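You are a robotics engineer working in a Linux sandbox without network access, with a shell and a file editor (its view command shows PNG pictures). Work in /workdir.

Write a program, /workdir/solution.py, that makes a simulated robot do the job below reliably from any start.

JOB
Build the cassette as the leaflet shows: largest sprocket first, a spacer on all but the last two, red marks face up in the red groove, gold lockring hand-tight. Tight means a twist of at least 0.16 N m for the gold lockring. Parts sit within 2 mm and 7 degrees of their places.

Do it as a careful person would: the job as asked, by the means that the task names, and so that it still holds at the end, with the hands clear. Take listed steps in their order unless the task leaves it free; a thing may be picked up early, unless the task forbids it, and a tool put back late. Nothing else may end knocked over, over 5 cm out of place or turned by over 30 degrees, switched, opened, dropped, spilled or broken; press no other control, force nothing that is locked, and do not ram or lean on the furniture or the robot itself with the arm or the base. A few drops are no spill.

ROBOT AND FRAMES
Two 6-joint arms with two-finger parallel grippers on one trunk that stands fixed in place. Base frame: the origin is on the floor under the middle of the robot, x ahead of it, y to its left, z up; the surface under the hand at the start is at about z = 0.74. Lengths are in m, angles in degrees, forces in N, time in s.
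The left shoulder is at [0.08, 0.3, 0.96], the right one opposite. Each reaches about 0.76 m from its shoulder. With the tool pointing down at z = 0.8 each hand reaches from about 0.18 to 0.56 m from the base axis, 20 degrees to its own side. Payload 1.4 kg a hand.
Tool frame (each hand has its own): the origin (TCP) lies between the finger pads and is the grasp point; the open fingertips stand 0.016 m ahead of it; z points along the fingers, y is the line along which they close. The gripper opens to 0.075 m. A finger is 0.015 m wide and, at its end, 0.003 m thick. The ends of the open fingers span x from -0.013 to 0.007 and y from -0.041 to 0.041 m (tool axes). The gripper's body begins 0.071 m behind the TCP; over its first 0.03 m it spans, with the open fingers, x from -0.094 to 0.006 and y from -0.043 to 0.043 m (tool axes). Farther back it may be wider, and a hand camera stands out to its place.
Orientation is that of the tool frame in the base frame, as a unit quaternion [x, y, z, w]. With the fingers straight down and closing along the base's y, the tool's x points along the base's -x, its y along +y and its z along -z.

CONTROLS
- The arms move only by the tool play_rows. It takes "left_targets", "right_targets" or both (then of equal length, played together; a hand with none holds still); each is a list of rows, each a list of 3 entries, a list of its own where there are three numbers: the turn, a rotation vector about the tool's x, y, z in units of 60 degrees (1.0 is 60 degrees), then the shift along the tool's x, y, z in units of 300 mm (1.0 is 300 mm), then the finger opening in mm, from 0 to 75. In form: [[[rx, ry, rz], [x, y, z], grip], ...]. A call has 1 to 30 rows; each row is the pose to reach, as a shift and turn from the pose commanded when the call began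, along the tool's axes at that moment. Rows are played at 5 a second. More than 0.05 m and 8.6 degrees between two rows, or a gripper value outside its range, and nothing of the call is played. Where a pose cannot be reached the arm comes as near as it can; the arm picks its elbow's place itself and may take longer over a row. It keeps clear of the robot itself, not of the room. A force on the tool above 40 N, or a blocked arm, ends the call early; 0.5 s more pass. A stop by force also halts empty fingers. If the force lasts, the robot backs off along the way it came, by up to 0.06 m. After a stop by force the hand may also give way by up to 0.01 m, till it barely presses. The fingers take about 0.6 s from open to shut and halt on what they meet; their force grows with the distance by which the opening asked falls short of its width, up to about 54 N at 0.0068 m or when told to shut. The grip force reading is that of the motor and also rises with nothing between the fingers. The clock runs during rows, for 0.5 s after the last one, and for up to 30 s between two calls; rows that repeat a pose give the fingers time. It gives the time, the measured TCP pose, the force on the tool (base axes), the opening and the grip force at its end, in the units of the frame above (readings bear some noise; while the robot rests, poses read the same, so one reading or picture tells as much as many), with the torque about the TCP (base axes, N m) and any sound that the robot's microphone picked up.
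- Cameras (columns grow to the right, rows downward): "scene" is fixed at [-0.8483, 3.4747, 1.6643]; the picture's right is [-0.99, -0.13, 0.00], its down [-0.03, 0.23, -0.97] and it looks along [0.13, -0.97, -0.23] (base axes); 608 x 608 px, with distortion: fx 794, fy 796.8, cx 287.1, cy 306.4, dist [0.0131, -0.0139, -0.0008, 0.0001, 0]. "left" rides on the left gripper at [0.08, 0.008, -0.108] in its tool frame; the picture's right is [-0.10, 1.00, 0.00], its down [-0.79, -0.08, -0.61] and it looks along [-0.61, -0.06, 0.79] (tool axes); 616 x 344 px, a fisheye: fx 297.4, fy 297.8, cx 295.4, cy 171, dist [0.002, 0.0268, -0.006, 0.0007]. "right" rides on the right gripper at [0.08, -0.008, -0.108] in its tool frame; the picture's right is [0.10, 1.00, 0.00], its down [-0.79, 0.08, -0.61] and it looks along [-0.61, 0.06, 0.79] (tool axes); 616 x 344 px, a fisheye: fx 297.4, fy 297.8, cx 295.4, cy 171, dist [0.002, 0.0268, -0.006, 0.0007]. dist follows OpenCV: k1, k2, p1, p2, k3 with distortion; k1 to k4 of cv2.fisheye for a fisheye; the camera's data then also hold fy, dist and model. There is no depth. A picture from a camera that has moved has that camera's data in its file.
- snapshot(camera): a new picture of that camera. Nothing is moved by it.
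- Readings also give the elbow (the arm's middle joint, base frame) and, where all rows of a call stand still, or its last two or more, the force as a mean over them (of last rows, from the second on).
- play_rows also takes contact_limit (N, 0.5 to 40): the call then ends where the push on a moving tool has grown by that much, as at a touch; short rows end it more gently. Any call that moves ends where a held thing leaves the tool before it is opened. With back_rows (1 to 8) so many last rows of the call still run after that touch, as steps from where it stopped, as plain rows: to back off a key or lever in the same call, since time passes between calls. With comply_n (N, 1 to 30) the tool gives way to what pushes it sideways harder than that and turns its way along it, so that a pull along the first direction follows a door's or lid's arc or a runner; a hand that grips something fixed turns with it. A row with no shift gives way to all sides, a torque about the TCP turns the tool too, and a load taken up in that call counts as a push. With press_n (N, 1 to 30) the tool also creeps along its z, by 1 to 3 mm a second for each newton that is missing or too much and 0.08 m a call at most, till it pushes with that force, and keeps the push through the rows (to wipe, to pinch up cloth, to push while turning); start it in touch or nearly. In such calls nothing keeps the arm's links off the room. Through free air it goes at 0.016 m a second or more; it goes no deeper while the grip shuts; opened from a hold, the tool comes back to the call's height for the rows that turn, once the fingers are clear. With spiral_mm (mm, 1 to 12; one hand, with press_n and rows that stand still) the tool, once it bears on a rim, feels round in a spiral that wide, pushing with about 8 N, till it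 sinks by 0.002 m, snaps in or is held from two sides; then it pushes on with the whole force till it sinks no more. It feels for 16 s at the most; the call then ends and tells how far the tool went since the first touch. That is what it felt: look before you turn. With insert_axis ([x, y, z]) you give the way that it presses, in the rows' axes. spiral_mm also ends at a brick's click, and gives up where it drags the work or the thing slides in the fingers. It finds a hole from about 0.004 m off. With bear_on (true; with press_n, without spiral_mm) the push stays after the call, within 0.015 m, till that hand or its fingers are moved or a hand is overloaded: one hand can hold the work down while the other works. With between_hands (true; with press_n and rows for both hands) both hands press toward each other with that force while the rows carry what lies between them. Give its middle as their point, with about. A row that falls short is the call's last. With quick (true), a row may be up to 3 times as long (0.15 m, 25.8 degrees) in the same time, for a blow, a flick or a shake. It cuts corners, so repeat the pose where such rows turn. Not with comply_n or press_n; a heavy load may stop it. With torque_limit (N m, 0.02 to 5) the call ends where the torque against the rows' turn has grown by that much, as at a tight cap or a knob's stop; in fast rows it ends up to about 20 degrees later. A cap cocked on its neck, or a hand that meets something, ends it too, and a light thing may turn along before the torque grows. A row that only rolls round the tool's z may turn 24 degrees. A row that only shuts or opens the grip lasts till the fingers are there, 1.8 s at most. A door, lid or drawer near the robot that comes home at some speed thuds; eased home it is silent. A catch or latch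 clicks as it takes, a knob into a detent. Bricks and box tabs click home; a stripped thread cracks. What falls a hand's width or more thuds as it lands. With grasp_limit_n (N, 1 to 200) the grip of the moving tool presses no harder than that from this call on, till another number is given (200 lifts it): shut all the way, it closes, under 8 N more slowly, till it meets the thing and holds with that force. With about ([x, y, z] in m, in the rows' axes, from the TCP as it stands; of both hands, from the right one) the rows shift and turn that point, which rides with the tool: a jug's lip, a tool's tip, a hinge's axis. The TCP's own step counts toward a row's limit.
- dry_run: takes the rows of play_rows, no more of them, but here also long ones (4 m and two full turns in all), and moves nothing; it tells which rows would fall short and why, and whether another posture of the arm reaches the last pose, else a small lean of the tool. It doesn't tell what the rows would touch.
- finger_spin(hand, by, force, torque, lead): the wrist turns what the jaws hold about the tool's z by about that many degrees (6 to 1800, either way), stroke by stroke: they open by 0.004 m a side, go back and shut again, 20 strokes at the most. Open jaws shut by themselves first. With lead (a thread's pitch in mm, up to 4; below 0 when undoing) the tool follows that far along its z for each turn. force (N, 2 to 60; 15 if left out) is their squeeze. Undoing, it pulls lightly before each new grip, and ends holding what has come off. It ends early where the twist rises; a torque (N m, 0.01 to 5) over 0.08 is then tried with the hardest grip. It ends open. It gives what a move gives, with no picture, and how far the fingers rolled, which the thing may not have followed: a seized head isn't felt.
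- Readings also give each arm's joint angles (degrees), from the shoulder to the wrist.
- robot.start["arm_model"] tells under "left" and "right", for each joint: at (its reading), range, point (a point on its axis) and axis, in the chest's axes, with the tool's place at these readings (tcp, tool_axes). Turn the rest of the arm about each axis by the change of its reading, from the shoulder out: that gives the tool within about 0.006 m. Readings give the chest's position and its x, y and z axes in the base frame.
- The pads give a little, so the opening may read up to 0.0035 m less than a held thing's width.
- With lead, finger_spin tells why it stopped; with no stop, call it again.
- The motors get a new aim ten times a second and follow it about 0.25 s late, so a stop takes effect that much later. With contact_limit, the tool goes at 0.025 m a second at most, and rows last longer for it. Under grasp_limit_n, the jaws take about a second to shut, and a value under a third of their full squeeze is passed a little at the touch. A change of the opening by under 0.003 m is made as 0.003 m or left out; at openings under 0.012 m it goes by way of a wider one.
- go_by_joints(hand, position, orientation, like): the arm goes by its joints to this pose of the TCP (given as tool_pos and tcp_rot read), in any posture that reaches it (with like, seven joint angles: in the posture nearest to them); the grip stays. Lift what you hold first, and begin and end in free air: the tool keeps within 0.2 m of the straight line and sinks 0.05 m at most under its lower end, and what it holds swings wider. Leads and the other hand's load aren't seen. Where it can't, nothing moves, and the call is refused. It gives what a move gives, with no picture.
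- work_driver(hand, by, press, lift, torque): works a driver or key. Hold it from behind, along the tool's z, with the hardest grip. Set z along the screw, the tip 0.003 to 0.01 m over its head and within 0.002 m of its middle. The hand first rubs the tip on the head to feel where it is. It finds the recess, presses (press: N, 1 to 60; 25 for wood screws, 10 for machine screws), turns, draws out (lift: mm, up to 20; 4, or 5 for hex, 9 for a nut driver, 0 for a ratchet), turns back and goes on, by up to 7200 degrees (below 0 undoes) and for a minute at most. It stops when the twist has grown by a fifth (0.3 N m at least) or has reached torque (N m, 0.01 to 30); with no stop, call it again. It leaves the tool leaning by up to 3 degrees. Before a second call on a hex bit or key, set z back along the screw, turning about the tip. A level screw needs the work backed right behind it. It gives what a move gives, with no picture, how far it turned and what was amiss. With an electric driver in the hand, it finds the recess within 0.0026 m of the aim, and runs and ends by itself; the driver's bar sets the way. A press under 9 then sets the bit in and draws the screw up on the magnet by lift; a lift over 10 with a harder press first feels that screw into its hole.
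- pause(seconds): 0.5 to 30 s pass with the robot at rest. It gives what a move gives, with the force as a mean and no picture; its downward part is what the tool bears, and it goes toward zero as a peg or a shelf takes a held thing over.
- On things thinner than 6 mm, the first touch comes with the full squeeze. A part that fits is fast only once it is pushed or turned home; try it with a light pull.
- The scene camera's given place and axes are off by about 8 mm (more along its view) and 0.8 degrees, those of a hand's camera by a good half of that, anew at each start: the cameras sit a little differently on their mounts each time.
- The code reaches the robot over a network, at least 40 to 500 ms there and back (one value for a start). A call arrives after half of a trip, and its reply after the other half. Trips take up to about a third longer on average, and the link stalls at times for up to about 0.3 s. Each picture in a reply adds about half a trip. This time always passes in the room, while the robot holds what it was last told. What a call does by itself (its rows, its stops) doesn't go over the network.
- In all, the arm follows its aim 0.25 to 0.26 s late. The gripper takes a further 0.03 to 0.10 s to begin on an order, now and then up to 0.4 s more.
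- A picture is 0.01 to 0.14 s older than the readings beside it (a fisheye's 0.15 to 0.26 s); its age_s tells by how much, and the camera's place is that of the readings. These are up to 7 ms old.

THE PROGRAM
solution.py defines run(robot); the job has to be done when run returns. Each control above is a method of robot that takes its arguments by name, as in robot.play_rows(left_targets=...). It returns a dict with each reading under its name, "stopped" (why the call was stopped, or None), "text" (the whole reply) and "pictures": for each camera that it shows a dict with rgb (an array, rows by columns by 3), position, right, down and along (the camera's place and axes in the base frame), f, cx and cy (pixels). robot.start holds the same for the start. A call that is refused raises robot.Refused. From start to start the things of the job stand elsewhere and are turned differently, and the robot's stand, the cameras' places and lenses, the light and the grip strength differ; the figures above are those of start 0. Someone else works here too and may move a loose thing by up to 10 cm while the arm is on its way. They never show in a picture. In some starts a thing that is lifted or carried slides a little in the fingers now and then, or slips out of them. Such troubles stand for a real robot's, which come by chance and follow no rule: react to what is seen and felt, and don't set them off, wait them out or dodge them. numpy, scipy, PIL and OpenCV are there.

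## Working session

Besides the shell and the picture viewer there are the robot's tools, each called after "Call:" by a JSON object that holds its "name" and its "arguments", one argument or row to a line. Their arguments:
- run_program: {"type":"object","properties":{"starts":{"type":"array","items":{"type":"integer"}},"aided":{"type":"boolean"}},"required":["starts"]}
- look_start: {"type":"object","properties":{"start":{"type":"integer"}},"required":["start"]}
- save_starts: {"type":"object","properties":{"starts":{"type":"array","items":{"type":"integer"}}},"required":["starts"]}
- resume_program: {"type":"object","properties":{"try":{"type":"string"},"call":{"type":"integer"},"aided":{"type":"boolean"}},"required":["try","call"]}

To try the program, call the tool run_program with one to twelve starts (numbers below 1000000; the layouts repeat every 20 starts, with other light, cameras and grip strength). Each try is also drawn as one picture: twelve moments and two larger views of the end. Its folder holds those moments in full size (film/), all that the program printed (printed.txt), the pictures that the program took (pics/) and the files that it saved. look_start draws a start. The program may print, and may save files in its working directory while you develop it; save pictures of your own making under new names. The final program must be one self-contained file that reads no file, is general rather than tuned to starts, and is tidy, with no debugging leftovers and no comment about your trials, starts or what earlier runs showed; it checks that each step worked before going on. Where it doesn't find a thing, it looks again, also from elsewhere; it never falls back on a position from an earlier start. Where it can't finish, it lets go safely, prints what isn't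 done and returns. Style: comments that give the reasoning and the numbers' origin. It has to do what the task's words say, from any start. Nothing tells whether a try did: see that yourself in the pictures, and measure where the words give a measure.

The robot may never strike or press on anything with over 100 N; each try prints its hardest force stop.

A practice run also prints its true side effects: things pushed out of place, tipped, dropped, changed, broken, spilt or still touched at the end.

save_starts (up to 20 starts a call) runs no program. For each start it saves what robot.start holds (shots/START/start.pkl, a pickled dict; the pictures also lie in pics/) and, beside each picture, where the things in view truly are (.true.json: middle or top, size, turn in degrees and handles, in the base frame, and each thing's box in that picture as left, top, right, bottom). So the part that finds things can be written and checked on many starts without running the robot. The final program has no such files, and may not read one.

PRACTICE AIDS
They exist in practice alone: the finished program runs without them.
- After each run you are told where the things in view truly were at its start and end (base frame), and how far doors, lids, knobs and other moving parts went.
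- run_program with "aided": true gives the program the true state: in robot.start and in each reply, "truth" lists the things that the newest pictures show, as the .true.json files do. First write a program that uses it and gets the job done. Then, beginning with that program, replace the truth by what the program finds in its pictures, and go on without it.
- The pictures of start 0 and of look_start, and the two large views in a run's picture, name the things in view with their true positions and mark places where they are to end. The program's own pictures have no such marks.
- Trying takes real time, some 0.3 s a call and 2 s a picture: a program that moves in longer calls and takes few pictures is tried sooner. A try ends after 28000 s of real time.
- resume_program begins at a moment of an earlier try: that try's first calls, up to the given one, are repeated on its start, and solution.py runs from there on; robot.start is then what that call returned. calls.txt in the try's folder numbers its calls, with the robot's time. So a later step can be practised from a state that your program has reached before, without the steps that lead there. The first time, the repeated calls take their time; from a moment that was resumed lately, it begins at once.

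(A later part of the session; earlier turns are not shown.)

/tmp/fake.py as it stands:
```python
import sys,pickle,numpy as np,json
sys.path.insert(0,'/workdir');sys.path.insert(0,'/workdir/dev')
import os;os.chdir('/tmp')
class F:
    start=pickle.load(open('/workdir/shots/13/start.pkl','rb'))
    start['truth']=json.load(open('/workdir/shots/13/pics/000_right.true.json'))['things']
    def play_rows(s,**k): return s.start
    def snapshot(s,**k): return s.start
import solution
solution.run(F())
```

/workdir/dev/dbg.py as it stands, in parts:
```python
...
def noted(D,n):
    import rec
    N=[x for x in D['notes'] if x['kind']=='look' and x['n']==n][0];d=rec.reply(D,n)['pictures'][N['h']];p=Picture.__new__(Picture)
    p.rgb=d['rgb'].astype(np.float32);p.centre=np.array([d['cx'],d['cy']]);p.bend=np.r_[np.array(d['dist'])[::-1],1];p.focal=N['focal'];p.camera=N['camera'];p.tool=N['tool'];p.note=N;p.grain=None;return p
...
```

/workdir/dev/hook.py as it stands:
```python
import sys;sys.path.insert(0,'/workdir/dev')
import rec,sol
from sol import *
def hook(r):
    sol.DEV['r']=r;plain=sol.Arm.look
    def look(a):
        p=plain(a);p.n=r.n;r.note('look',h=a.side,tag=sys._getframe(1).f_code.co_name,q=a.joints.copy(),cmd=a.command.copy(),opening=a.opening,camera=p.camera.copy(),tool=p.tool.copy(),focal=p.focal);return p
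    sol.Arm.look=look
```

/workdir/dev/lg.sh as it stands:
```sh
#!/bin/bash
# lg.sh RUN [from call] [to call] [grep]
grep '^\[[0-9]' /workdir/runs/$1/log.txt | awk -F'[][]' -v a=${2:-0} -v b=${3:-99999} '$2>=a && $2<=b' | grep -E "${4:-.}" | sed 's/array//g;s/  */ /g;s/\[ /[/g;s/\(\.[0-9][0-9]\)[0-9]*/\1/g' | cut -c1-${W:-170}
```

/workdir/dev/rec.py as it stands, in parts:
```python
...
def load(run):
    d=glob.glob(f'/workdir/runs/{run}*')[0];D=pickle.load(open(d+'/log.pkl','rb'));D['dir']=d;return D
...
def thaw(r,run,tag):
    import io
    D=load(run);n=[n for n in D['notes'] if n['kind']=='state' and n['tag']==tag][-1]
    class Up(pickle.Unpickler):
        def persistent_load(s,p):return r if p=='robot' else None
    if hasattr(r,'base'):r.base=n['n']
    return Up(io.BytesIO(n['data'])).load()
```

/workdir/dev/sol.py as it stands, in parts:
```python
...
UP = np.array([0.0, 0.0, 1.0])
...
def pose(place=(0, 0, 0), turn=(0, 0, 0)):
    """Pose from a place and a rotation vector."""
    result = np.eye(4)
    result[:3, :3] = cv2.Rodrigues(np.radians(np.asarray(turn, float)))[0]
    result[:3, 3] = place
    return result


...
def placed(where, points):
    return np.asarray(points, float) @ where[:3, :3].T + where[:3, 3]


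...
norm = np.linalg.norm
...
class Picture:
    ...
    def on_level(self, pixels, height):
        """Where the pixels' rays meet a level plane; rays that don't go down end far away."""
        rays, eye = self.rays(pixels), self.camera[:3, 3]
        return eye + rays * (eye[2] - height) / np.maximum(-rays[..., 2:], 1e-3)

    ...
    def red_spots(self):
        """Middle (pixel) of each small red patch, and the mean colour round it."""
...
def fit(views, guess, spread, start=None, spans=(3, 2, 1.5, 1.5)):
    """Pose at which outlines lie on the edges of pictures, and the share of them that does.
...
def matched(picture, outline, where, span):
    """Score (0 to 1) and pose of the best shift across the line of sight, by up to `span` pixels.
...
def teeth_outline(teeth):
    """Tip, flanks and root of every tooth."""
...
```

```bash
cd /workdir; cat > /tmp/t12.py <<'E'
import sys;sys.path.insert(0,'/workdir/dev')
from dbg import *;import rec,time,glob
ims=[]
for run in sorted(glob.glob('/workdir/runs/025_start*')):
    D=rec.load(run.split('/')[-1]);F={n['pic']:n for n in D['notes'] if n['kind']=='fit'}
    class R:pass
    J=rec.thaw(R(),run.split('/')[-1],'ready' if any(n.get('tag')=='ready' for n in D['notes']) else 'survey')
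    for n in D['notes']:
        if n['kind']=='look' and n['tag']=='see_smallest':
            p=noted(D,n['n']);middle=placed(J.board.hub,J.board.pegs[-1])+1.5*UP;teeth=teeth_outline(12);t=time.time()
            starts=[matched(p,teeth,pose(middle+rise*UP,turn*UP),30) for turn in range(0,30,5) for rise in(-8,0,8)]
            found,support=max((fit([(p,teeth)],start,(4,4,5,.5,.5,5)) for _,start in sorted(starts,key=lambda s:-s[0])[:4]),key=lambda r:r[1])
            marks=[p.on_level(px,found[2,3])-found[:3,3] for px,_ in p.red_spots()];marks=[round(norm(m),1) for m in marks if abs(norm(m)-18.4)<6]
            print(run[-2:],n['n'],round(max(s[0] for s in starts),2),round(support,2),(found[:3,3]-middle).round(1),marks,round(time.time()-t,2))
E
timeout 280 python /tmp/t12.py
```

```text
45 60 0.85 1.0 [ 1.7 -2.4  0.9] [np.float64(18.4)] 0.05
45 73 0.77 1.0 [ 1.8 -4.4  0.8] [np.float64(18.4)] 0.05
46 98 0.86 1.0 [ 0.9 -0.1  1.4] [np.float64(18.3)] 0.05
46 111 0.78 1.0 [ 1.3 -0.3  1.4] [np.float64(18.3)] 0.05
47 60 0.82 1.0 [-1.6 -2.4  0.6] [np.float64(18.4)] 0.05
47 72 0.77 1.0 [-0.1 -3.8  0.3] [np.float64(18.4)] 0.05
47 410 0.7 0.98 [ 1.  -5.4  0.4] [np.float64(18.4)] 0.05
48 60 0.81 1.0 [ 0.9 -3.2  1.2] [np.float64(18.4)] 0.06
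48 73 0.82 0.98 [ 3.3 -1.7  1. ] [np.float64(18.2)] 0.05
49 102 0.15 0.25 [ -4.4 -10.3   5.4] [] 0.05
49 116 0.16 0.19 [-26.1  -3.9 -21.5] [] 0.05
50 60 0.82 1.0 [ 2.1 -3.6  1.6] [np.float64(18.4)] 0.06
50 75 0.81 0.98 [ 4.6 -3.4  2. ] [np.float64(18.4)] 0.06
50 431 0.68 0.98 [ 3.  -2.   0.9] [np.float64(18.6)] 0.05
51 104 0.19 0.38 [-25.3  -1.3 -22.2] [np.float64(15.3)] 0.05
51 116 0.16 0.27 [  2.6 -13.5  -1.9] [] 0.05
52 60 0.81 1.0 [ 0.3 -3.2  0.5] [np.float64(18.5)] 0.05
52 72 0.82 1.0 [ 2.4 -3.2  0. ] [np.float64(18.5)] 0.05
52 404 0.69 1.0 [ 1.9 -2.1  1.6] [np.float64(18.5)] 0.05
53 60 0.73 1.0 [-2.6 -1.7  2. ] [np.float64(18.3)] 0.05
53 72 0.85 1.0 [-2.2 -1.3  1.8] [np.float64(18.3)] 0.05
54 60 0.77 1.0 [-0.2 -4.1  1.8] [np.float64(18.2)] 0.06
54 74 0.77 0.98 [ 2.5 -4.1  1.5] [np.float64(18.2)] 0.06
55 60 0.83 1.0 [-0.6 -2.5  0.6] [np.float64(18.5)] 0.06
55 72 0.81 1.0 [ 2.3 -2.   0.4] [np.float64(18.4)] 0.06
56 60 0.82 1.0 [ 1.  -3.5  1. ] [np.float64(18.5)] 0.06
56 73 0.74 1.0 [ 3.3 -3.6  1.1] [np.float64(18.4)] 0.06
56 86 0.8 1.0 [ 2.1 -1.9  1.6] [np.float64(18.3)] 0.05
56 398 0.66 1.0 [1.9 0.  1.5] [np.float64(18.6)] 0.05
```

```bash
cd /workdir; sed -i "s/'ready' if any(n.get('tag')=='ready' for n in D\['notes'\]) else 'survey'/'ready' if any(n.get('tag')=='ready' for n in D['notes']) else 'tready'/; s/025_start\*/025_start[45][91]/" /tmp/t12.py; timeout 280 python /tmp/t12.py; dev/lg.sh 025_start49 55 125; for L in B C A; do timeout 280 python dev/fake2.py $L; grep -E "TROUBLE" /tmp/log.txt; done
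```

```text
49 102 0.84 1.0 [ 4.2 -1.6  0.6] [np.float64(18.4)] 0.06
49 116 0.75 1.0 [ 7.2 -0.9  0.5] [np.float64(18.4)] 0.06
51 104 0.83 1.0 [ 4.6 -1.8  0.7] [np.float64(18.5)] 0.06
51 116 0.72 0.98 [ 6.7 -2.6  0.7] [np.float64(18.5)] 0.06
[58] pegs 7 109 [0.22 0.41 0.8 ]
[58] floors 7 [-162.59 -161.6 -161.45 -161.35 -160.18 -160.76 -160.12]
[58] hub [554.99 -25.06 917.48] 0.56 [-144.76 42.43 -152.73] [([-0.38, 0.21, -0.09, -0.47, 0.75, -1.05]), ([-0.28, 0.46, -0.26, -0.85, -1.78, -2.03])]
[58] STATE survey
[62] holds 13.89 58.0 [0.21 -0.7 0.09 -0.01 0.26 -0.3 ]
[67] holds 13.89 58.0 [-0.11 -0.14 -1.44 -0.06 0.13 -0.14]
[70] shift 16 [(np.float64(3.5), [-5.5, -0.9, -0.3, -0.3, -2.5, -0.5], ([7.8, 1.7, 0.2])), (np.float64(3.5), [-3.9, -0.4, -0.4, -0.1, -2.1, -0.2], ([8.1, 0.6, -0.1]))]
[72] shift 20 [(np.float64(5.5), [-6.4, -0.6, -0.7, -0.4, -2.9, -0.5], ([9.2, 0. , -0.4])), (np.float64(5.5), [-5.2, -0.8, -0.6, -0.1, -2.9, -0.2], ([8.7, 0.5, 0.2]))]
[74] shift 21 [(np.float64(7.5), [-7.4, -0.7, -0.7, -0.4, -2.9, -0.6], ([9.8, 1.6, 0. ])), (np.float64(7.5), [-6.3, 0.3, -0.8, -0.0, -2.9, -0.1], ([10.2, -0.7, -0.1]))]
[76] shift 22 [(np.float64(9.5), [-10.2, -0.4, -1.6, -0.4, -2.7, -0.6], ([11.7, -0.3, 0.2])), (np.float64(9.5), [-14.7, 0.7, -0.9, 0.1, -1.4, 0.0], ([9.1, -0.1, 2.7]))]
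[78] shift 26 [(np.float64(11.5), [-29.4, -1.3, -1.0, -0.5, 0.1, -0.3], ([6.8, 0.8, 3.8])), (np.float64(10.9), [-24.9, 1.0, -2.0, -0.0, -0.2, 0.8], ([10.5, 0.4, 2. ]))]
[80] shift 41 [(np.float64(10.2), [-34.1, -0.8, -2.1, -0.4, -1.1, -0.3], ([11.5, 1.1, 0.9])), (np.float64(10.7), [-41.1, 1.3, -1.2, -0.0, 0.0, 0.2], ([7.2, 0.6, 3.6]))]
[82] shift 50 [(np.float64(11.4), [-50.0, -0.5, -2.3, -0.4, -0.1, -0.8], ([10.8, 1.1, 3.4])), (np.float64(10.2), [-47.0, 0.8, -2.0, -0.1, -0.5, 0.3], ([11.4, 0.3, 1.6]))]
[84] shift 53 [(np.float64(10.9), [-50.8, -0.4, -2.3, -0.5, -0.5, -0.7], ([11. , 1. , 0.2])), (np.float64(10.4), [-48.3, 0.6, -2.3, -0.1, -1.2, 0.2], ([11.3, 1.3, -0.4]))
[86] shift 53 [(np.float64(11.0), [-51.3, -0.2, -2.3, -0.4, -0.5, -0.7], ([10.3, 1.3, 1.1])), (np.float64(11.1), [-55.8, 0.7, -2.2, 0.0, 0.4, 0.1], ([8.9, 0.3, 0.7]))]
[100] refind 14 12.7 8 [1.83 -1.34 0. 0. 0. 0.43]
[100] route 2 110 108 [18.62 57.77]
[102] smallest [([18.45, -0.04, 0. ])] [4.24 -1.63 0.62 -0.11 -0.01 0.17] 1.0
[102] phase 0.28
[108] at pick [0.22 -0.11 0.37 -0.16 -0.17 -0.04]
[109] gripped 52.2 57.6 [-0.73 0.88 -0.35 0.05 0.09 -0.12]
[112] turned 48.4 58.1 [6.76 6.53 -0.17 0.87 0.96 -178.82]
[114] route 2 93 87 [23.91 32.92]
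[116] smallest [] [2.11 -7.61 0.36 0.01 -0.01 17.68] 0.35
[116] TROUBLE ready the 12-tooth sprocket isn't on its peg
[116] STATE tready
[116] Traceback (most recent call last):
calls 395 real 20 cpu 20
calls 416 real 19 cpu 20
calls 422 real 19 cpu 20
```

Call:
{"name": "run_program", "arguments": {
  "starts": [57,58,59,60,61,62,63,64,65,66],
  "aided": true
}}

```text
start 57: the program ran to its end; ended at 1044 s after 411 calls; force stops 0; side effects: none; picture: runs/027_start57/film.png
truly, at the start (base frame, m): thirty-two-tooth sprocket middle [0.536, 0.215, 0.822], turned -90.0 degrees; cassette spacer middle [0.346, 0.092, 0.763], turned -90.0 degrees; twenty-eight-tooth sprocket middle [0.516, -0.275, 0.814], turned -90.0 degrees; cassette spacer middle [0.421, 0.092, 0.763], turned -90.0 degrees; twenty-four-tooth sprocket middle [0.466, 0.215, 0.806], turned -90.0 degrees; cassette spacer middle [0.496, 0.092, 0.763], turned -90.0 degrees; twenty-one-tooth sprocket middle [0.436, -0.275, 0.8], turned -90.0 degrees; cassette spacer middle [0.346, -0.152, 0.763], turned -90.0 degrees; eighteen-tooth sprocket middle [0.401, 0.214, 0.795], turned -90.0 degrees; cassette spacer middle [0.421, -0.152, 0.763], turned -90.0 degrees; sixteen-tooth sprocket middle [0.361, -0.277, 0.791], turned -90.0 degrees; cassette spacer middle [0.496, -0.152, 0.763], turned -90.0 degrees; fourteen-tooth sprocket middle [0.341, 0.213, 0.787], turned -90.0 degrees; twelve-tooth sprocket middle [0.356, 0.012, 0.764], turned -90.0 degrees; gold lockring middle [0.356, -0.072, 0.764], turned -90.0 degrees; red t-shirt middle [0.458, -0.576, 0.77], its own corners (two of the hem, then the upper outer ends) [[0.551, -0.503, 0.743], [0.414, -0.539, 0.742], [0.418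, -0.559, 0.754], [0.541, -0.587, 0.741]], the middle of its top edge [0.398, -0.611, 0.745], 19% lying open
truly, at the end (base frame, m): thirty-two-tooth sprocket middle [0.501, -0.03, 0.885], turned 90.0 degrees; cassette spacer middle [0.521, 0.125, 0.755], turned -83.0 degrees; twenty-eight-tooth sprocket middle [0.501, -0.03, 0.887], turned 90.0 degrees; cassette spacer middle [0.458, 0.075, 0.753], turned -101.0 degrees; twenty-four-tooth sprocket middle [0.501, -0.03, 0.891], turned 91.0 degrees; cassette spacer middle [0.387, 0.07, 0.753], turned -123.0 degrees; cassette spacer middle [0.501, -0.031, 0.897], turned -81.0 degrees; eighteen-tooth sprocket middle [0.537, 0.176, 0.77], turned 136.0 degrees; cassette spacer middle [0.501, -0.03, 0.894], turned -79.0 degrees; sixteen-tooth sprocket middle [0.549, -0.169, 0.753], turned 12.0 degrees; cassette spacer middle [0.501, -0.03, 0.889], turned -81.0 degrees; fourteen-tooth sprocket middle [0.43, 0.202, 0.764], turned -97.0 degrees; twelve-tooth sprocket middle [0.37, -0.027, 0.758], turned 88.0 degrees; gold lockring middle [0.367, -0.049, 0.764], turned -86.0 degrees; red t-shirt middle [0.458, -0.576, 0.77], its own corners (two of the hem, then the upper outer ends) [[0.551, -0.503, 0.743], [0.414, -0.539, 0.742], [0.418, -0.559, 0.754], [0.541, -0.587, 0.741]], the middle of its top edge [0.398, -0.611, 0.745], 19% lying open; hub stand middle [0.501, -0.03, 0.835], turned -90.0 degrees
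calls 411 real 1882 cpu 25

start 58: the program ran to its end; ended at 1137 s after 414 calls; force stops 0; side effects: none; picture: runs/027_start58/film.png
truly, at the start (base frame, m): thirty-two-tooth sprocket middle [0.536, 0.215, 0.822], turned -90.0 degrees; cassette spacer middle [0.346, 0.092, 0.763], turned -90.0 degrees; twenty-eight-tooth sprocket middle [0.516, -0.275, 0.814], turned -90.0 degrees; cassette spacer middle [0.421, 0.092, 0.763], turned -90.0 degrees; twenty-four-tooth sprocket middle [0.466, 0.215, 0.806], turned -90.0 degrees; cassette spacer middle [0.496, 0.092, 0.763], turned -90.0 degrees; twenty-one-tooth sprocket middle [0.436, -0.275, 0.8], turned -90.0 degrees; cassette spacer middle [0.346, -0.152, 0.763], turned -90.0 degrees; eighteen-tooth sprocket middle [0.401, 0.214, 0.795], turned -90.0 degrees; cassette spacer middle [0.421, -0.152, 0.763], turned -90.0 degrees; sixteen-tooth sprocket middle [0.361, -0.277, 0.791], turned -90.0 degrees; cassette spacer middle [0.496, -0.152, 0.763], turned -90.0 degrees; fourteen-tooth sprocket middle [0.341, 0.213, 0.787], turned -90.0 degrees; twelve-tooth sprocket middle [0.356, 0.012, 0.764], turned -90.0 degrees; gold lockring middle [0.356, -0.072, 0.764], turned -90.0 degrees; red t-shirt middle [0.458, -0.576, 0.77], its own corners (two of the hem, then the upper outer ends) [[0.551, -0.503, 0.743], [0.414, -0.539, 0.742], [0.418, -0.559, 0.754], [0.541, -0.587, 0.741]], the middle of its top edge [0.398, -0.611, 0.745], 19% lying open
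truly, at the end (base frame, m): thirty-two-tooth sprocket middle [0.577, -0.197, 0.753], turned 67.0 degrees; cassette spacer middle [0.369, 0.077, 0.761], turned -104.0 degrees; twenty-eight-tooth sprocket middle [0.585, -0.222, 0.755], turned -32.0 degrees; twenty-four-tooth sprocket middle [0.488, 0.086, 0.766], turned 121.0 degrees; cassette spacer middle [0.501, 0.056, 0.759], turned -88.0 degrees; twenty-one-tooth sprocket middle [0.501, -0.03, 0.891], turned 90.0 degrees; cassette spacer middle [0.361, 0.142, 0.753], turned 25.0 degrees; eighteen-tooth sprocket middle [0.501, -0.03, 0.895], turned 90.0 degrees; sixteen-tooth sprocket middle [0.522, -0.2, 0.756], turned 32.0 degrees; fourteen-tooth sprocket middle [0.501, -0.03, 0.897], turned 90.0 degrees; twelve-tooth sprocket middle [0.392, -0.015, 0.757], turned 99.0 degrees; gold lockring middle [0.397, -0.01, 0.764], turned -78.0 degrees; red t-shirt middle [0.458, -0.576, 0.77], its own corners (two of the hem, then the upper outer ends) [[0.551, -0.503, 0.743], [0.414, -0.539, 0.742], [0.418, -0.559, 0.754], [0.541, -0.587, 0.741]], the middle of its top edge [0.398, -0.611, 0.745], 19% lying open; hub stand middle [0.501, -0.03, 0.835], turned -90.0 degrees; cassette parts board middle [0.446, -0.03, 0.758], turned -90.0 degrees
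calls 414 real 1761 cpu 23

start 59: the program ran to its end; ended at 1092 s after 402 calls; force stops 0; side effects: none; picture: runs/027_start59/film.png
truly, at the start (base frame, m): thirty-two-tooth sprocket middle [0.536, 0.215, 0.822], turned -90.0 degrees; cassette spacer middle [0.346, 0.092, 0.763], turned -90.0 degrees; twenty-eight-tooth sprocket middle [0.516, -0.275, 0.814], turned -90.0 degrees; cassette spacer middle [0.421, 0.092, 0.763], turned -90.0 degrees; twenty-four-tooth sprocket middle [0.466, 0.215, 0.806], turned -90.0 degrees; cassette spacer middle [0.496, 0.092, 0.763], turned -90.0 degrees; twenty-one-tooth sprocket middle [0.436, -0.275, 0.8], turned -90.0 degrees; cassette spacer middle [0.346, -0.152, 0.763], turned -90.0 degrees; eighteen-tooth sprocket middle [0.401, 0.214, 0.795], turned -90.0 degrees; cassette spacer middle [0.421, -0.152, 0.763], turned -90.0 degrees; sixteen-tooth sprocket middle [0.361, -0.277, 0.791], turned -90.0 degrees; cassette spacer middle [0.496, -0.152, 0.763], turned -90.0 degrees; fourteen-tooth sprocket middle [0.341, 0.213, 0.787], turned -90.0 degrees; twelve-tooth sprocket middle [0.356, 0.012, 0.764], turned -90.0 degrees; gold lockring middle [0.356, -0.072, 0.764], turned -90.0 degrees; red t-shirt middle [0.458, -0.576, 0.77], its own corners (two of the hem, then the upper outer ends) [[0.551, -0.503, 0.743], [0.414, -0.539, 0.742], [0.418, -0.559, 0.754], [0.541, -0.587, 0.741]], the middle of its top edge [0.398, -0.611, 0.745], 19% lying open
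truly, at the end (base frame, m): thirty-two-tooth sprocket middle [0.44, -0.242, 0.771], turned 81.0 degrees; twenty-eight-tooth sprocket middle [0.572, -0.166, 0.76], turned -114.0 degrees; twenty-four-tooth sprocket middle [0.501, -0.03, 0.885], turned 90.0 degrees; cassette spacer middle [0.478, 0.081, 0.762], turned -77.0 degrees; twenty-one-tooth sprocket middle [0.471, -0.21, 0.764], turned 48.0 degrees; cassette spacer middle [0.501, -0.03, 0.896], turned -83.0 degrees; eighteen-tooth sprocket middle [0.501, -0.03, 0.889], turned 90.0 degrees; cassette spacer middle [0.39, -0.092, 0.753], turned -49.0 degrees; sixteen-tooth sprocket middle [0.501, -0.03, 0.894], turned 90.0 degrees; cassette spacer middle [0.455, -0.127, 0.753], turned -51.0 degrees; fourteen-tooth sprocket middle [0.326, 0.194, 0.764], turned -93.0 degrees; twelve-tooth sprocket middle [0.377, -0.133, 0.762], turned -70.0 degrees; gold lockring middle [0.431, -0.111, 0.76], turned -163.0 degrees; red t-shirt middle [0.458, -0.576, 0.77], its own corners (two of the hem, then the upper outer ends) [[0.551, -0.503, 0.743], [0.414, -0.539, 0.742], [0.418, -0.559, 0.754], [0.541, -0.587, 0.741]], the middle of its top edge [0.398, -0.611, 0.745], 19% lying open; hub stand middle [0.501, -0.03, 0.835], turned -90.0 degrees; cassette parts board middle [0.446, -0.03, 0.758], turned -90.0 degrees
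calls 402 real 1561 cpu 23

start 60: the program ran to its end; ended at 1005 s after 409 calls; force stops 0; side effects: none; picture: runs/027_start60/film.png
truly, at the start (base frame, m): thirty-two-tooth sprocket middle [0.636, 0.265, 0.822], turned -90.0 degrees; cassette spacer middle [0.446, 0.142, 0.763], turned -90.0 degrees; twenty-eight-tooth sprocket middle [0.616, -0.225, 0.814], turned -90.0 degrees; cassette spacer middle [0.521, 0.142, 0.763], turned -90.0 degrees; twenty-four-tooth sprocket middle [0.566, 0.265, 0.806], turned -90.0 degrees; cassette spacer middle [0.596, 0.142, 0.763], turned -90.0 degrees; twenty-one-tooth sprocket middle [0.536, -0.225, 0.8], turned -90.0 degrees; cassette spacer middle [0.446, -0.102, 0.763], turned -90.0 degrees; eighteen-tooth sprocket middle [0.501, 0.264, 0.795], turned -90.0 degrees; cassette spacer middle [0.521, -0.102, 0.763], turned -90.0 degrees; sixteen-tooth sprocket middle [0.461, -0.227, 0.791], turned -90.0 degrees; cassette spacer middle [0.596, -0.102, 0.763], turned -90.0 degrees; fourteen-tooth sprocket middle [0.441, 0.263, 0.787], turned -90.0 degrees; twelve-tooth sprocket middle [0.456, 0.062, 0.764], turned -90.0 degrees; gold lockring middle [0.456, -0.022, 0.764], turned -90.0 degrees; red t-shirt middle [0.558, -0.526, 0.77], its own corners (two of the hem, then the upper outer ends) [[0.651, -0.453, 0.743], [0.514, -0.489, 0.742], [0.518, -0.509, 0.754], [0.641, -0.537, 0.741]], the middle of its top edge [0.498, -0.561, 0.745], 19% lying open
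truly, at the end (base frame, m): thirty-two-tooth sprocket middle [0.512, 0.021, 0.885], turned 90.0 degrees; cassette spacer middle [0.356, 0.142, 0.763], turned -90.0 degrees; twenty-eight-tooth sprocket middle [0.511, 0.021, 0.89], turned 90.0 degrees; cassette spacer middle [0.438, 0.15, 0.762], turned -109.0 degrees; twenty-four-tooth sprocket middle [0.486, 0.177, 0.762], turned -169.0 degrees; cassette spacer middle [0.512, 0.021, 0.887], turned -97.0 degrees; twenty-one-tooth sprocket middle [0.529, -0.09, 0.763], turned 79.0 degrees; cassette spacer middle [0.578, -0.047, 0.762], turned 44.0 degrees; eighteen-tooth sprocket middle [0.379, 0.269, 0.794], turned -94.0 degrees; cassette spacer middle [0.438, -0.087, 0.762], turned -96.0 degrees; sixteen-tooth sprocket middle [0.595, -0.121, 0.755], turned 45.0 degrees; cassette spacer middle [0.512, 0.021, 0.892], turned -79.0 degrees; fourteen-tooth sprocket middle [0.348, 0.263, 0.787], turned -89.0 degrees; twelve-tooth sprocket middle [0.403, -0.042, 0.754], turned 56.0 degrees; gold lockring middle [0.422, 0.006, 0.758], turned -95.0 degrees; red t-shirt middle [0.558, -0.526, 0.77], its own corners (two of the hem, then the upper outer ends) [[0.651, -0.453, 0.743], [0.514, -0.489, 0.742], [0.518, -0.509, 0.754], [0.641, -0.537, 0.741]], the middle of its top edge [0.498, -0.561, 0.745], 19% lying open
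TROUBLE 237 s24 the spacer isn't in the fingers
TROUBLE 306 s18 a peg isn't where it was
TROUBLE 360 14 the left hand was stopped: stopped in row 8 (left hand): the held thin
calls 409 real 1641 cpu 22

start 61: the program ran to its end; ended at 978 s after 352 calls; force stops 0; side effects: none; picture: runs/027_start61/film.png
truly, at the start (base frame, m): thirty-two-tooth sprocket middle [0.536, 0.265, 0.822], turned -90.0 degrees; cassette spacer middle [0.346, 0.142, 0.763], turned -90.0 degrees; twenty-eight-tooth sprocket middle [0.516, -0.225, 0.814], turned -90.0 degrees; cassette spacer middle [0.421, 0.142, 0.763], turned -90.0 degrees; twenty-four-tooth sprocket middle [0.466, 0.265, 0.806], turned -90.0 degrees; cassette spacer middle [0.496, 0.142, 0.763], turned -90.0 degrees; twenty-one-tooth sprocket middle [0.436, -0.225, 0.8], turned -90.0 degrees; cassette spacer middle [0.346, -0.102, 0.763], turned -90.0 degrees; eighteen-tooth sprocket middle [0.401, 0.264, 0.795], turned -90.0 degrees; cassette spacer middle [0.421, -0.102, 0.763], turned -90.0 degrees; sixteen-tooth sprocket middle [0.361, -0.227, 0.791], turned -90.0 degrees; cassette spacer middle [0.496, -0.102, 0.763], turned -90.0 degrees; fourteen-tooth sprocket middle [0.341, 0.263, 0.787], turned -90.0 degrees; twelve-tooth sprocket middle [0.356, 0.062, 0.764], turned -90.0 degrees; gold lockring middle [0.356, -0.022, 0.764], turned -90.0 degrees; red t-shirt middle [0.458, -0.526, 0.77], its own corners (two of the hem, then the upper outer ends) [[0.551, -0.453, 0.743], [0.414, -0.489, 0.742], [0.418, -0.509, 0.754], [0.541, -0.537, 0.741]], the middle of its top edge [0.398, -0.561, 0.745], 19% lying open
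truly, at the end (base frame, m): thirty-two-tooth sprocket middle [0.557, -0.112, 0.759], turned -163.0 degrees; cassette spacer middle [0.46, 0.107, 0.753], turned -106.0 degrees; twenty-eight-tooth sprocket middle [0.549, -0.059, 0.768], turned 58.0 degrees; cassette spacer middle [0.536, 0.107, 0.753], turned -88.0 degrees; twenty-four-tooth sprocket middle [0.46, 0.234, 0.771], turned -59.0 degrees; twenty-one-tooth sprocket middle [0.501, 0.02, 0.888], turned 90.0 degrees; cassette spacer middle [0.346, -0.102, 0.763], turned -90.0 degrees; eighteen-tooth sprocket middle [0.501, 0.02, 0.889], turned 90.0 degrees; cassette spacer middle [0.421, -0.102, 0.763], turned -90.0 degrees; sixteen-tooth sprocket middle [0.563, -0.165, 0.76], turned 31.0 degrees; cassette spacer middle [0.498, -0.103, 0.766], turned -75.0 degrees; fourteen-tooth sprocket middle [0.357, 0.263, 0.765], turned -92.0 degrees; twelve-tooth sprocket middle [0.401, -0.012, 0.754], turned 76.0 degrees; gold lockring middle [0.459, 0.129, 0.76], turned -11.0 degrees; red t-shirt middle [0.458, -0.526, 0.77], its own corners (two of the hem, then the upper outer ends) [[0.551, -0.453, 0.743], [0.414, -0.489, 0.742], [0.418, -0.509, 0.754], [0.541, -0.537, 0.741]], the middle of its top edge [0.398, -0.561, 0.745], 19% lying open; hub stand middle [0.501, 0.02, 0.835], turned -90.0 degrees
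TROUBLE 141 s28 a peg isn't where it was
TROUBLE 153 24 the left hand was stopped on its way: stopped in row 22 (left hand): t
TROUBLE 210 s21 a peg isn't where it was
TROUBLE 282 s16 a peg isn't where it was
calls 352 real 1251 cpu 21

start 62: the program ran to its end; ended at 1018 s after 395 calls; force stops 0; side effects: none; picture: runs/027_start62/film.png
truly, at the start (base frame, m): thirty-two-tooth sprocket middle [0.586, 0.215, 0.822], turned -90.0 degrees; cassette spacer middle [0.396, 0.092, 0.763], turned -90.0 degrees; twenty-eight-tooth sprocket middle [0.566, -0.275, 0.814], turned -90.0 degrees; cassette spacer middle [0.471, 0.092, 0.763], turned -90.0 degrees; twenty-four-tooth sprocket middle [0.516, 0.215, 0.806], turned -90.0 degrees; cassette spacer middle [0.546, 0.092, 0.763], turned -90.0 degrees; twenty-one-tooth sprocket middle [0.486, -0.275, 0.8], turned -90.0 degrees; cassette spacer middle [0.396, -0.152, 0.763], turned -90.0 degrees; eighteen-tooth sprocket middle [0.451, 0.214, 0.795], turned -90.0 degrees; cassette spacer middle [0.471, -0.152, 0.763], turned -90.0 degrees; sixteen-tooth sprocket middle [0.411, -0.277, 0.791], turned -90.0 degrees; cassette spacer middle [0.546, -0.152, 0.763], turned -90.0 degrees; fourteen-tooth sprocket middle [0.391, 0.213, 0.787], turned -90.0 degrees; twelve-tooth sprocket middle [0.406, 0.012, 0.764], turned -90.0 degrees; gold lockring middle [0.406, -0.072, 0.764], turned -90.0 degrees; red t-shirt middle [0.508, -0.576, 0.77], its own corners (two of the hem, then the upper outer ends) [[0.601, -0.503, 0.743], [0.464, -0.539, 0.742], [0.468, -0.559, 0.754], [0.591, -0.587, 0.741]], the middle of its top edge [0.448, -0.611, 0.745], 19% lying open
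truly, at the end (base frame, m): thirty-two-tooth sprocket middle [0.532, 0.133, 0.77], turned -107.0 degrees; cassette spacer middle [0.348, 0.09, 0.763], turned -89.0 degrees; twenty-eight-tooth sprocket middle [0.505, -0.029, 0.885], turned 91.0 degrees; cassette spacer middle [0.423, 0.092, 0.763], turned -89.0 degrees; twenty-four-tooth sprocket middle [0.505, -0.029, 0.887], turned 91.0 degrees; cassette spacer middle [0.496, 0.094, 0.764], turned -81.0 degrees; twenty-one-tooth sprocket middle [0.419, -0.26, 0.768], turned -79.0 degrees; cassette spacer middle [0.505, -0.029, 0.894], turned -80.0 degrees; eighteen-tooth sprocket middle [0.505, -0.029, 0.891], turned 91.0 degrees; sixteen-tooth sprocket middle [0.558, -0.18, 0.753], turned 16.0 degrees; cassette spacer middle [0.479, -0.199, 0.753], turned -92.0 degrees; fourteen-tooth sprocket middle [0.556, -0.194, 0.755], turned -8.0 degrees; twelve-tooth sprocket middle [0.37, 0.047, 0.759], turned 88.0 degrees; gold lockring middle [0.405, -0.044, 0.758], turned 29.0 degrees; red t-shirt middle [0.508, -0.576, 0.77], its own corners (two of the hem, then the upper outer ends) [[0.601, -0.503, 0.743], [0.464, -0.539, 0.742], [0.468, -0.559, 0.754], [0.591, -0.587, 0.741]], the middle of its top edge [0.448, -0.611, 0.745], 19% lying open; hub stand middle [0.505, -0.029, 0.835], turned -89.0 degrees
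TROUBLE 136 s32 a peg isn't where it was
TROUBLE 210 s24 a peg isn't where it was
TROUBLE 279 s18 a peg isn't where it was
calls 395 real 1637 cpu 21

start 63: the program ran to its end; ended at 974 s after 395 calls; force stops 1, the hardest at 42 N; side effects: none; picture: runs/027_start63/film.png
truly, at the start (base frame, m): thirty-two-tooth sprocket middle [0.536, 0.215, 0.822], turned -90.0 degrees; cassette spacer middle [0.346, 0.092, 0.763], turned -90.0 degrees; twenty-eight-tooth sprocket middle [0.516, -0.275, 0.814], turned -90.0 degrees; cassette spacer middle [0.421, 0.092, 0.763], turned -90.0 degrees; twenty-four-tooth sprocket middle [0.466, 0.215, 0.806], turned -90.0 degrees; cassette spacer middle [0.496, 0.092, 0.763], turned -90.0 degrees; twenty-one-tooth sprocket middle [0.436, -0.275, 0.8], turned -90.0 degrees; cassette spacer middle [0.346, -0.152, 0.763], turned -90.0 degrees; eighteen-tooth sprocket middle [0.401, 0.214, 0.795], turned -90.0 degrees; cassette spacer middle [0.421, -0.152, 0.763], turned -90.0 degrees; sixteen-tooth sprocket middle [0.361, -0.277, 0.791], turned -90.0 degrees; cassette spacer middle [0.496, -0.152, 0.763], turned -90.0 degrees; fourteen-tooth sprocket middle [0.341, 0.213, 0.787], turned -90.0 degrees; twelve-tooth sprocket middle [0.356, 0.012, 0.764], turned -90.0 degrees; gold lockring middle [0.356, -0.072, 0.764], turned -90.0 degrees; red t-shirt middle [0.458, -0.576, 0.77], its own corners (two of the hem, then the upper outer ends) [[0.551, -0.503, 0.743], [0.414, -0.539, 0.742], [0.418, -0.559, 0.754], [0.541, -0.587, 0.741]], the middle of its top edge [0.398, -0.611, 0.745], 19% lying open
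truly, at the end (base frame, m): thirty-two-tooth sprocket middle [0.493, 0.218, 0.825], turned -91.0 degrees; twenty-eight-tooth sprocket middle [0.582, -0.28, 0.753], turned -85.0 degrees; twenty-four-tooth sprocket middle [0.465, 0.215, 0.806], turned -90.0 degrees; cassette spacer middle [0.523, 0.061, 0.753], turned 24.0 degrees; twenty-one-tooth sprocket middle [0.517, -0.237, 0.771], turned 54.0 degrees; cassette spacer middle [0.406, 0.002, 0.753], turned 168.0 degrees; eighteen-tooth sprocket middle [0.501, -0.03, 0.891], turned 90.0 degrees; sixteen-tooth sprocket middle [0.501, -0.03, 0.895], turned 90.0 degrees; cassette spacer middle [0.486, -0.159, 0.762], turned -76.0 degrees; fourteen-tooth sprocket middle [0.358, 0.142, 0.753], turned -160.0 degrees; twelve-tooth sprocket middle [0.353, -0.001, 0.763], turned 105.0 degrees; gold lockring middle [0.447, -0.122, 0.758], turned 174.0 degrees; red t-shirt middle [0.458, -0.576, 0.77], its own corners (two of the hem, then the upper outer ends) [[0.551, -0.503, 0.743], [0.414, -0.539, 0.742], [0.418, -0.559, 0.754], [0.541, -0.587, 0.741]], the middle of its top edge [0.398, -0.611, 0.745], 19% lying open; hub stand middle [0.501, -0.03, 0.835], turned -90.0 degrees; cassette parts board middle [0.446, -0.03, 0.758], turned -90.0 degrees
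TROUBLE 164 24 the left hand was stopped: stopped in row 2 (left hand): the force on 
calls 395 real 1376 cpu 23

start 64: the program ran to its end; ended at 1134 s after 457 calls; force stops 0; side effects: none; picture: runs/027_start64/film.png
truly, at the start (base frame, m): thirty-two-tooth sprocket middle [0.636, 0.265, 0.822], turned -90.0 degrees; cassette spacer middle [0.446, 0.142, 0.763], turned -90.0 degrees; twenty-eight-tooth sprocket middle [0.616, -0.225, 0.814], turned -90.0 degrees; cassette spacer middle [0.521, 0.142, 0.763], turned -90.0 degrees; twenty-four-tooth sprocket middle [0.566, 0.265, 0.806], turned -90.0 degrees; cassette spacer middle [0.596, 0.142, 0.763], turned -90.0 degrees; twenty-one-tooth sprocket middle [0.536, -0.225, 0.8], turned -90.0 degrees; cassette spacer middle [0.446, -0.102, 0.763], turned -90.0 degrees; eighteen-tooth sprocket middle [0.501, 0.264, 0.795], turned -90.0 degrees; cassette spacer middle [0.521, -0.102, 0.763], turned -90.0 degrees; sixteen-tooth sprocket middle [0.461, -0.227, 0.791], turned -90.0 degrees; cassette spacer middle [0.596, -0.102, 0.763], turned -90.0 degrees; fourteen-tooth sprocket middle [0.441, 0.263, 0.787], turned -90.0 degrees; twelve-tooth sprocket middle [0.456, 0.062, 0.764], turned -90.0 degrees; gold lockring middle [0.456, -0.022, 0.764], turned -90.0 degrees; red t-shirt middle [0.558, -0.526, 0.77], its own corners (two of the hem, then the upper outer ends) [[0.651, -0.453, 0.743], [0.514, -0.489, 0.742], [0.518, -0.509, 0.754], [0.641, -0.537, 0.741]], the middle of its top edge [0.498, -0.561, 0.745], 19% lying open
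truly, at the end (base frame, m): thirty-two-tooth sprocket middle [0.517, 0.021, 0.885], turned 90.0 degrees; twenty-eight-tooth sprocket middle [0.601, 0.136, 0.753], turned -177.0 degrees; cassette spacer middle [0.517, 0.02, 0.891], turned -98.0 degrees; twenty-four-tooth sprocket middle [0.516, 0.021, 0.889], turned 90.0 degrees; twenty-one-tooth sprocket middle [0.6, -0.108, 0.756], turned 14.0 degrees; cassette spacer middle [0.517, 0.02, 0.899], turned -81.0 degrees; eighteen-tooth sprocket middle [0.509, 0.204, 0.766], turned -126.0 degrees; cassette spacer middle [0.51, -0.163, 0.753], turned -72.0 degrees; sixteen-tooth sprocket middle [0.517, 0.02, 0.896], turned 90.0 degrees; cassette spacer middle [0.596, -0.102, 0.753], turned 67.0 degrees; fourteen-tooth sprocket middle [0.57, 0.147, 0.755], turned 169.0 degrees; twelve-tooth sprocket middle [0.437, -0.056, 0.754], turned 78.0 degrees; gold lockring middle [0.414, 0.043, 0.758], turned -166.0 degrees; red t-shirt middle [0.558, -0.526, 0.77], its own corners (two of the hem, then the upper outer ends) [[0.651, -0.453, 0.743], [0.514, -0.489, 0.742], [0.518, -0.509, 0.754], [0.641, -0.537, 0.741]], the middle of its top edge [0.498, -0.561, 0.745], 19% lying open; hub stand middle [0.517, 0.021, 0.835], turned -90.0 degrees; cassette parts board middle [0.462, 0.021, 0.758], turned -90.0 degrees
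calls 457 real 1821 cpu 24

start 65: the program ran to its end; ended at 729 s after 288 calls; force stops 0; side effects: cs spacer is still touched; picture: runs/027_start65/film.png
truly, at the start (base frame, m): thirty-two-tooth sprocket middle [0.536, 0.265, 0.822], turned -90.0 degrees; cassette spacer middle [0.346, 0.142, 0.763], turned -90.0 degrees; twenty-eight-tooth sprocket middle [0.516, -0.225, 0.814], turned -90.0 degrees; cassette spacer middle [0.421, 0.142, 0.763], turned -90.0 degrees; twenty-four-tooth sprocket middle [0.466, 0.265, 0.806], turned -90.0 degrees; cassette spacer middle [0.496, 0.142, 0.763], turned -90.0 degrees; twenty-one-tooth sprocket middle [0.436, -0.225, 0.8], turned -90.0 degrees; cassette spacer middle [0.346, -0.102, 0.763], turned -90.0 degrees; eighteen-tooth sprocket middle [0.401, 0.264, 0.795], turned -90.0 degrees; cassette spacer middle [0.421, -0.102, 0.763], turned -90.0 degrees; sixteen-tooth sprocket middle [0.361, -0.227, 0.791], turned -90.0 degrees; cassette spacer middle [0.496, -0.102, 0.763], turned -90.0 degrees; fourteen-tooth sprocket middle [0.341, 0.263, 0.787], turned -90.0 degrees; twelve-tooth sprocket middle [0.356, 0.062, 0.764], turned -90.0 degrees; gold lockring middle [0.356, -0.022, 0.764], turned -90.0 degrees; red t-shirt middle [0.458, -0.526, 0.77], its own corners (two of the hem, then the upper outer ends) [[0.551, -0.453, 0.743], [0.414, -0.489, 0.742], [0.418, -0.509, 0.754], [0.541, -0.537, 0.741]], the middle of its top edge [0.398, -0.561, 0.745], 19% lying open
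truly, at the end (base frame, m): thirty-two-tooth sprocket middle [0.577, 0.167, 0.771], turned 141.0 degrees; cassette spacer middle [0.501, 0.02, 0.907], turned -96.0 degrees; twenty-eight-tooth sprocket middle [0.501, 0.02, 0.888], turned 90.0 degrees; cassette spacer middle [0.453, 0.057, 0.769], turned -65.0 degrees; twenty-four-tooth sprocket middle [0.522, 0.09, 0.778], turned -177.0 degrees; cassette spacer middle [0.501, 0.02, 0.885], turned -97.0 degrees; twenty-one-tooth sprocket middle [0.466, -0.205, 0.767], turned -72.0 degrees; cassette spacer middle [0.346, -0.102, 0.763], turned -90.0 degrees; eighteen-tooth sprocket middle [0.501, 0.02, 0.89], turned 90.0 degrees; cassette spacer middle [0.442, -0.098, 0.762], turned -96.0 degrees; sixteen-tooth sprocket middle [0.361, -0.227, 0.791], turned -90.0 degrees; cassette spacer middle [0.525, -0.151, 0.753], turned 124.0 degrees; fourteen-tooth sprocket middle [0.341, 0.263, 0.787], turned -90.0 degrees; twelve-tooth sprocket middle [0.356, 0.06, 0.764], turned 86.0 degrees; gold lockring middle [0.356, -0.022, 0.764], turned -90.0 degrees; hub stand middle [0.501, 0.02, 0.835], turned -90.0 degrees
 67, in call
           ~~~~~~~~~~~~^^
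Refused: it found no way there; nothing moved

calls 287 real 1094 cpu 19

start 66: the program ran to its end; ended at 620 s after 226 calls; force stops 0; side effects: cs sprocket is still touched; picture: runs/027_start66/film.png
truly, at the start (base frame, m): thirty-two-tooth sprocket middle [0.586, 0.215, 0.822], turned -90.0 degrees; cassette spacer middle [0.396, 0.092, 0.763], turned -90.0 degrees; twenty-eight-tooth sprocket middle [0.566, -0.275, 0.814], turned -90.0 degrees; cassette spacer middle [0.471, 0.092, 0.763], turned -90.0 degrees; twenty-four-tooth sprocket middle [0.516, 0.215, 0.806], turned -90.0 degrees; cassette spacer middle [0.546, 0.092, 0.763], turned -90.0 degrees; twenty-one-tooth sprocket middle [0.486, -0.275, 0.8], turned -90.0 degrees; cassette spacer middle [0.396, -0.152, 0.763], turned -90.0 degrees; eighteen-tooth sprocket middle [0.451, 0.214, 0.795], turned -90.0 degrees; cassette spacer middle [0.471, -0.152, 0.763], turned -90.0 degrees; sixteen-tooth sprocket middle [0.411, -0.277, 0.791], turned -90.0 degrees; cassette spacer middle [0.546, -0.152, 0.763], turned -90.0 degrees; fourteen-tooth sprocket middle [0.391, 0.213, 0.787], turned -90.0 degrees; twelve-tooth sprocket middle [0.406, 0.012, 0.764], turned -90.0 degrees; gold lockring middle [0.406, -0.072, 0.764], turned -90.0 degrees; red t-shirt middle [0.508, -0.576, 0.77], its own corners (two of the hem, then the upper outer ends) [[0.601, -0.503, 0.743], [0.464, -0.539, 0.742], [0.468, -0.559, 0.754], [0.591, -0.587, 0.741]], the middle of its top edge [0.448, -0.611, 0.745], 19% lying open
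truly, at the end (base frame, m): thirty-two-tooth sprocket middle [0.518, 0.113, 0.77], turned -110.0 degrees; cassette spacer middle [0.361, 0.093, 0.763], turned -90.0 degrees; twenty-eight-tooth sprocket middle [0.613, -0.254, 0.752], turned -58.0 degrees; cassette spacer middle [0.434, 0.093, 0.763], turned -106.0 degrees; twenty-four-tooth sprocket middle [0.515, -0.03, 0.885], turned 90.0 degrees; cassette spacer middle [0.51, 0.091, 0.765], turned -84.0 degrees; twenty-one-tooth sprocket middle [0.517, -0.029, 0.923], turned 91.0 degrees; cassette spacer middle [0.36, -0.151, 0.763], turned -90.0 degrees; eighteen-tooth sprocket middle [0.416, 0.214, 0.795], turned -90.0 degrees; cassette spacer middle [0.435, -0.152, 0.763], turned -90.0 degrees; sixteen-tooth sprocket middle [0.374, -0.276, 0.791], turned -90.0 degrees; cassette spacer middle [0.544, -0.126, 0.753], turned -82.0 degrees; fourteen-tooth sprocket middle [0.356, 0.214, 0.787], turned -90.0 degrees; twelve-tooth sprocket middle [0.372, 0.012, 0.764], turned 93.0 degrees; gold lockring middle [0.37, -0.071, 0.764], turned -90.0 degrees; hub stand middle [0.516, -0.03, 0.835], turned -90.0 degrees
TROUBLE 138 s32 the left hand was stopped: stopped in row 14 (left hand): the held thi
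TROUBLE 210 s24 a peg isn't where it was
TROUBLE 226 21 the right hand can't reach [463. -25. 906.]
^^^^^^^
  File "/workdir/dev/sol.py", line 277, in try_slide
    raise Trouble(f"the {self.side} hand can't reach {goals[-1][:3, 3].round()}")
sol.Trouble: the right hand can't reach [463. -25. 906.]

calls 226 real 1057 cpu 14
```

```bash
cd /workdir
cp solution.py dev/sol_drops.py; ls runs | tail -12; dev/lg.sh 027_start65 270 290; dev/lg.sh 027_start66 205 230; dev/lg.sh 027_start63 150 166
```

```text
025_start56
026_start13
027_start57
027_start58
027_start59
027_start60
027_start61
027_start62
027_start63
027_start64
027_start65
027_start66
[272] SEATED 18-tooth sprocket [0.34 -0.4 0.75 -0.63 1.28 -0.15] 0.59 [('eighteen-too', [0.0, 0.0, -29.0], 90.0, 0)]
[274] peg [0.19 0.37 0.18 -0.05 0.05 0. ] 0.92
[276] at pick [-0.4 0.06 -0.56 0.05 0.21 0.04]
[277] gripped 39.4 11.9 [-0.13 -0.72 -0.54 -0.18 -0.27 -0.03]
[278] lifted 39.1 11.3 19.13 [-0.2 0. -0.6]
[280] firm 38.69 55.2
[280] watch [19.77 54.29 46.14 55.54 55.53 113.22] 21 17 177
[282] see_hub [0.84 -1.44 1.01 0.44 -0.06 -0.1 ] 0.53 0.78 -2.2
[282] route 3 92 81 [15.29 31.64 4.24]
[285] held [-3.33 0.44 6.84 -2.22 -3.59 0.41] 0.62 kin [-4.82 0.49 -2.13 -2.14 -3.27 -0.03] [-0.4 0.4 -0.2]
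[286] NEWKEY left hand out of reach, approached as far as the arm can row 17 (row 17: the arm would meet the other arm; short by 0.00 m and 3.0 degrees)
[287] held [-0.62 0.45 -13.91 1.35 0.62 -0.29] 0.62 kin [0.18 -0.46 1.42 1.11 0.94 0.02] [-2. 0.6 -0.3]
[287] height -15.3
[287] Traceback (most recent call last):
[208] SEATED 24-tooth sprocket [0.04 -0.16 1.16 -0.36 -0.36 0.16] 0.71 [('twenty-four-', [-1.0, 0.0, -34.0], 90.0, 0)]
[208] route 4 107 93 [7.81 91.83 999. ]
[210] peg [-1.34 -0.3 0.59 0.02 -0.08 -0. ] 0.33
[210] TROUBLE s24 a peg isn't where it was
[210] STATE ts24
[214] mark [-3.15 -0.98 0. ]
[216] at pick [0.05 0.63 0.65 0.26 0.1 0.09] 0.0
[217] gripped 1.0 49.7 [-0.33 0.63 0.45 0.05 0.16 0.19]
[218] lifted 1.0 [-0.3 0.4 -1.4] 19.50
[219] watch [22.08 55.43 33.53 49.89 67.13 100.01] 9 2 190
[221] see_hub [3. -0.34 0.47 0.38 -0.02 -0.61] 0.67 0.97 0.5
[221] route 3 267 237 [13.19 40.9 3.34]
[226] held [1.38 1.02 4.5 -0.87 0.72 1.52] 0.9 kin [3.44 1.16 0.58 -0.51 0.11 1.41] [0.6 -0.4 0. ]
[226] TROUBLE 21 the right hand can't reach [463. -25. 906.]
[226] STATE t21
[226] Traceback (most recent call last):
[152] scan [-1.11 41.6 82.97 46.21 57.9 61.34] 1 1 229
[154] scan [13.61 41.37 85.84 77.35 58.45 108.5 ] 1 1 229
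[154] route 3 84 59 [24.48 396.16 999. ]
[157] STATE ds28
[159] mark [-2.3 0.99 0. ]
[164] NEWKEY stops so far 1, the hardest at 42 N
[164] STOPPED stopped in row 2 (left hand): the force on the tool passed its limit at 42 N (the readings are from after the stop); the commanded pose is now the measured 
[164] TROUBLE 24 the left hand was stopped: stopped in row 2 (left hand): the force on the tool passed its limit at 42 N (the readings are from after the stop); the comma
[164] STATE t24
[165] NEWKEY stops so far 1, the hardest at 42 N
[166] NEWKEY stops so far 1, the hardest at 42 N
```

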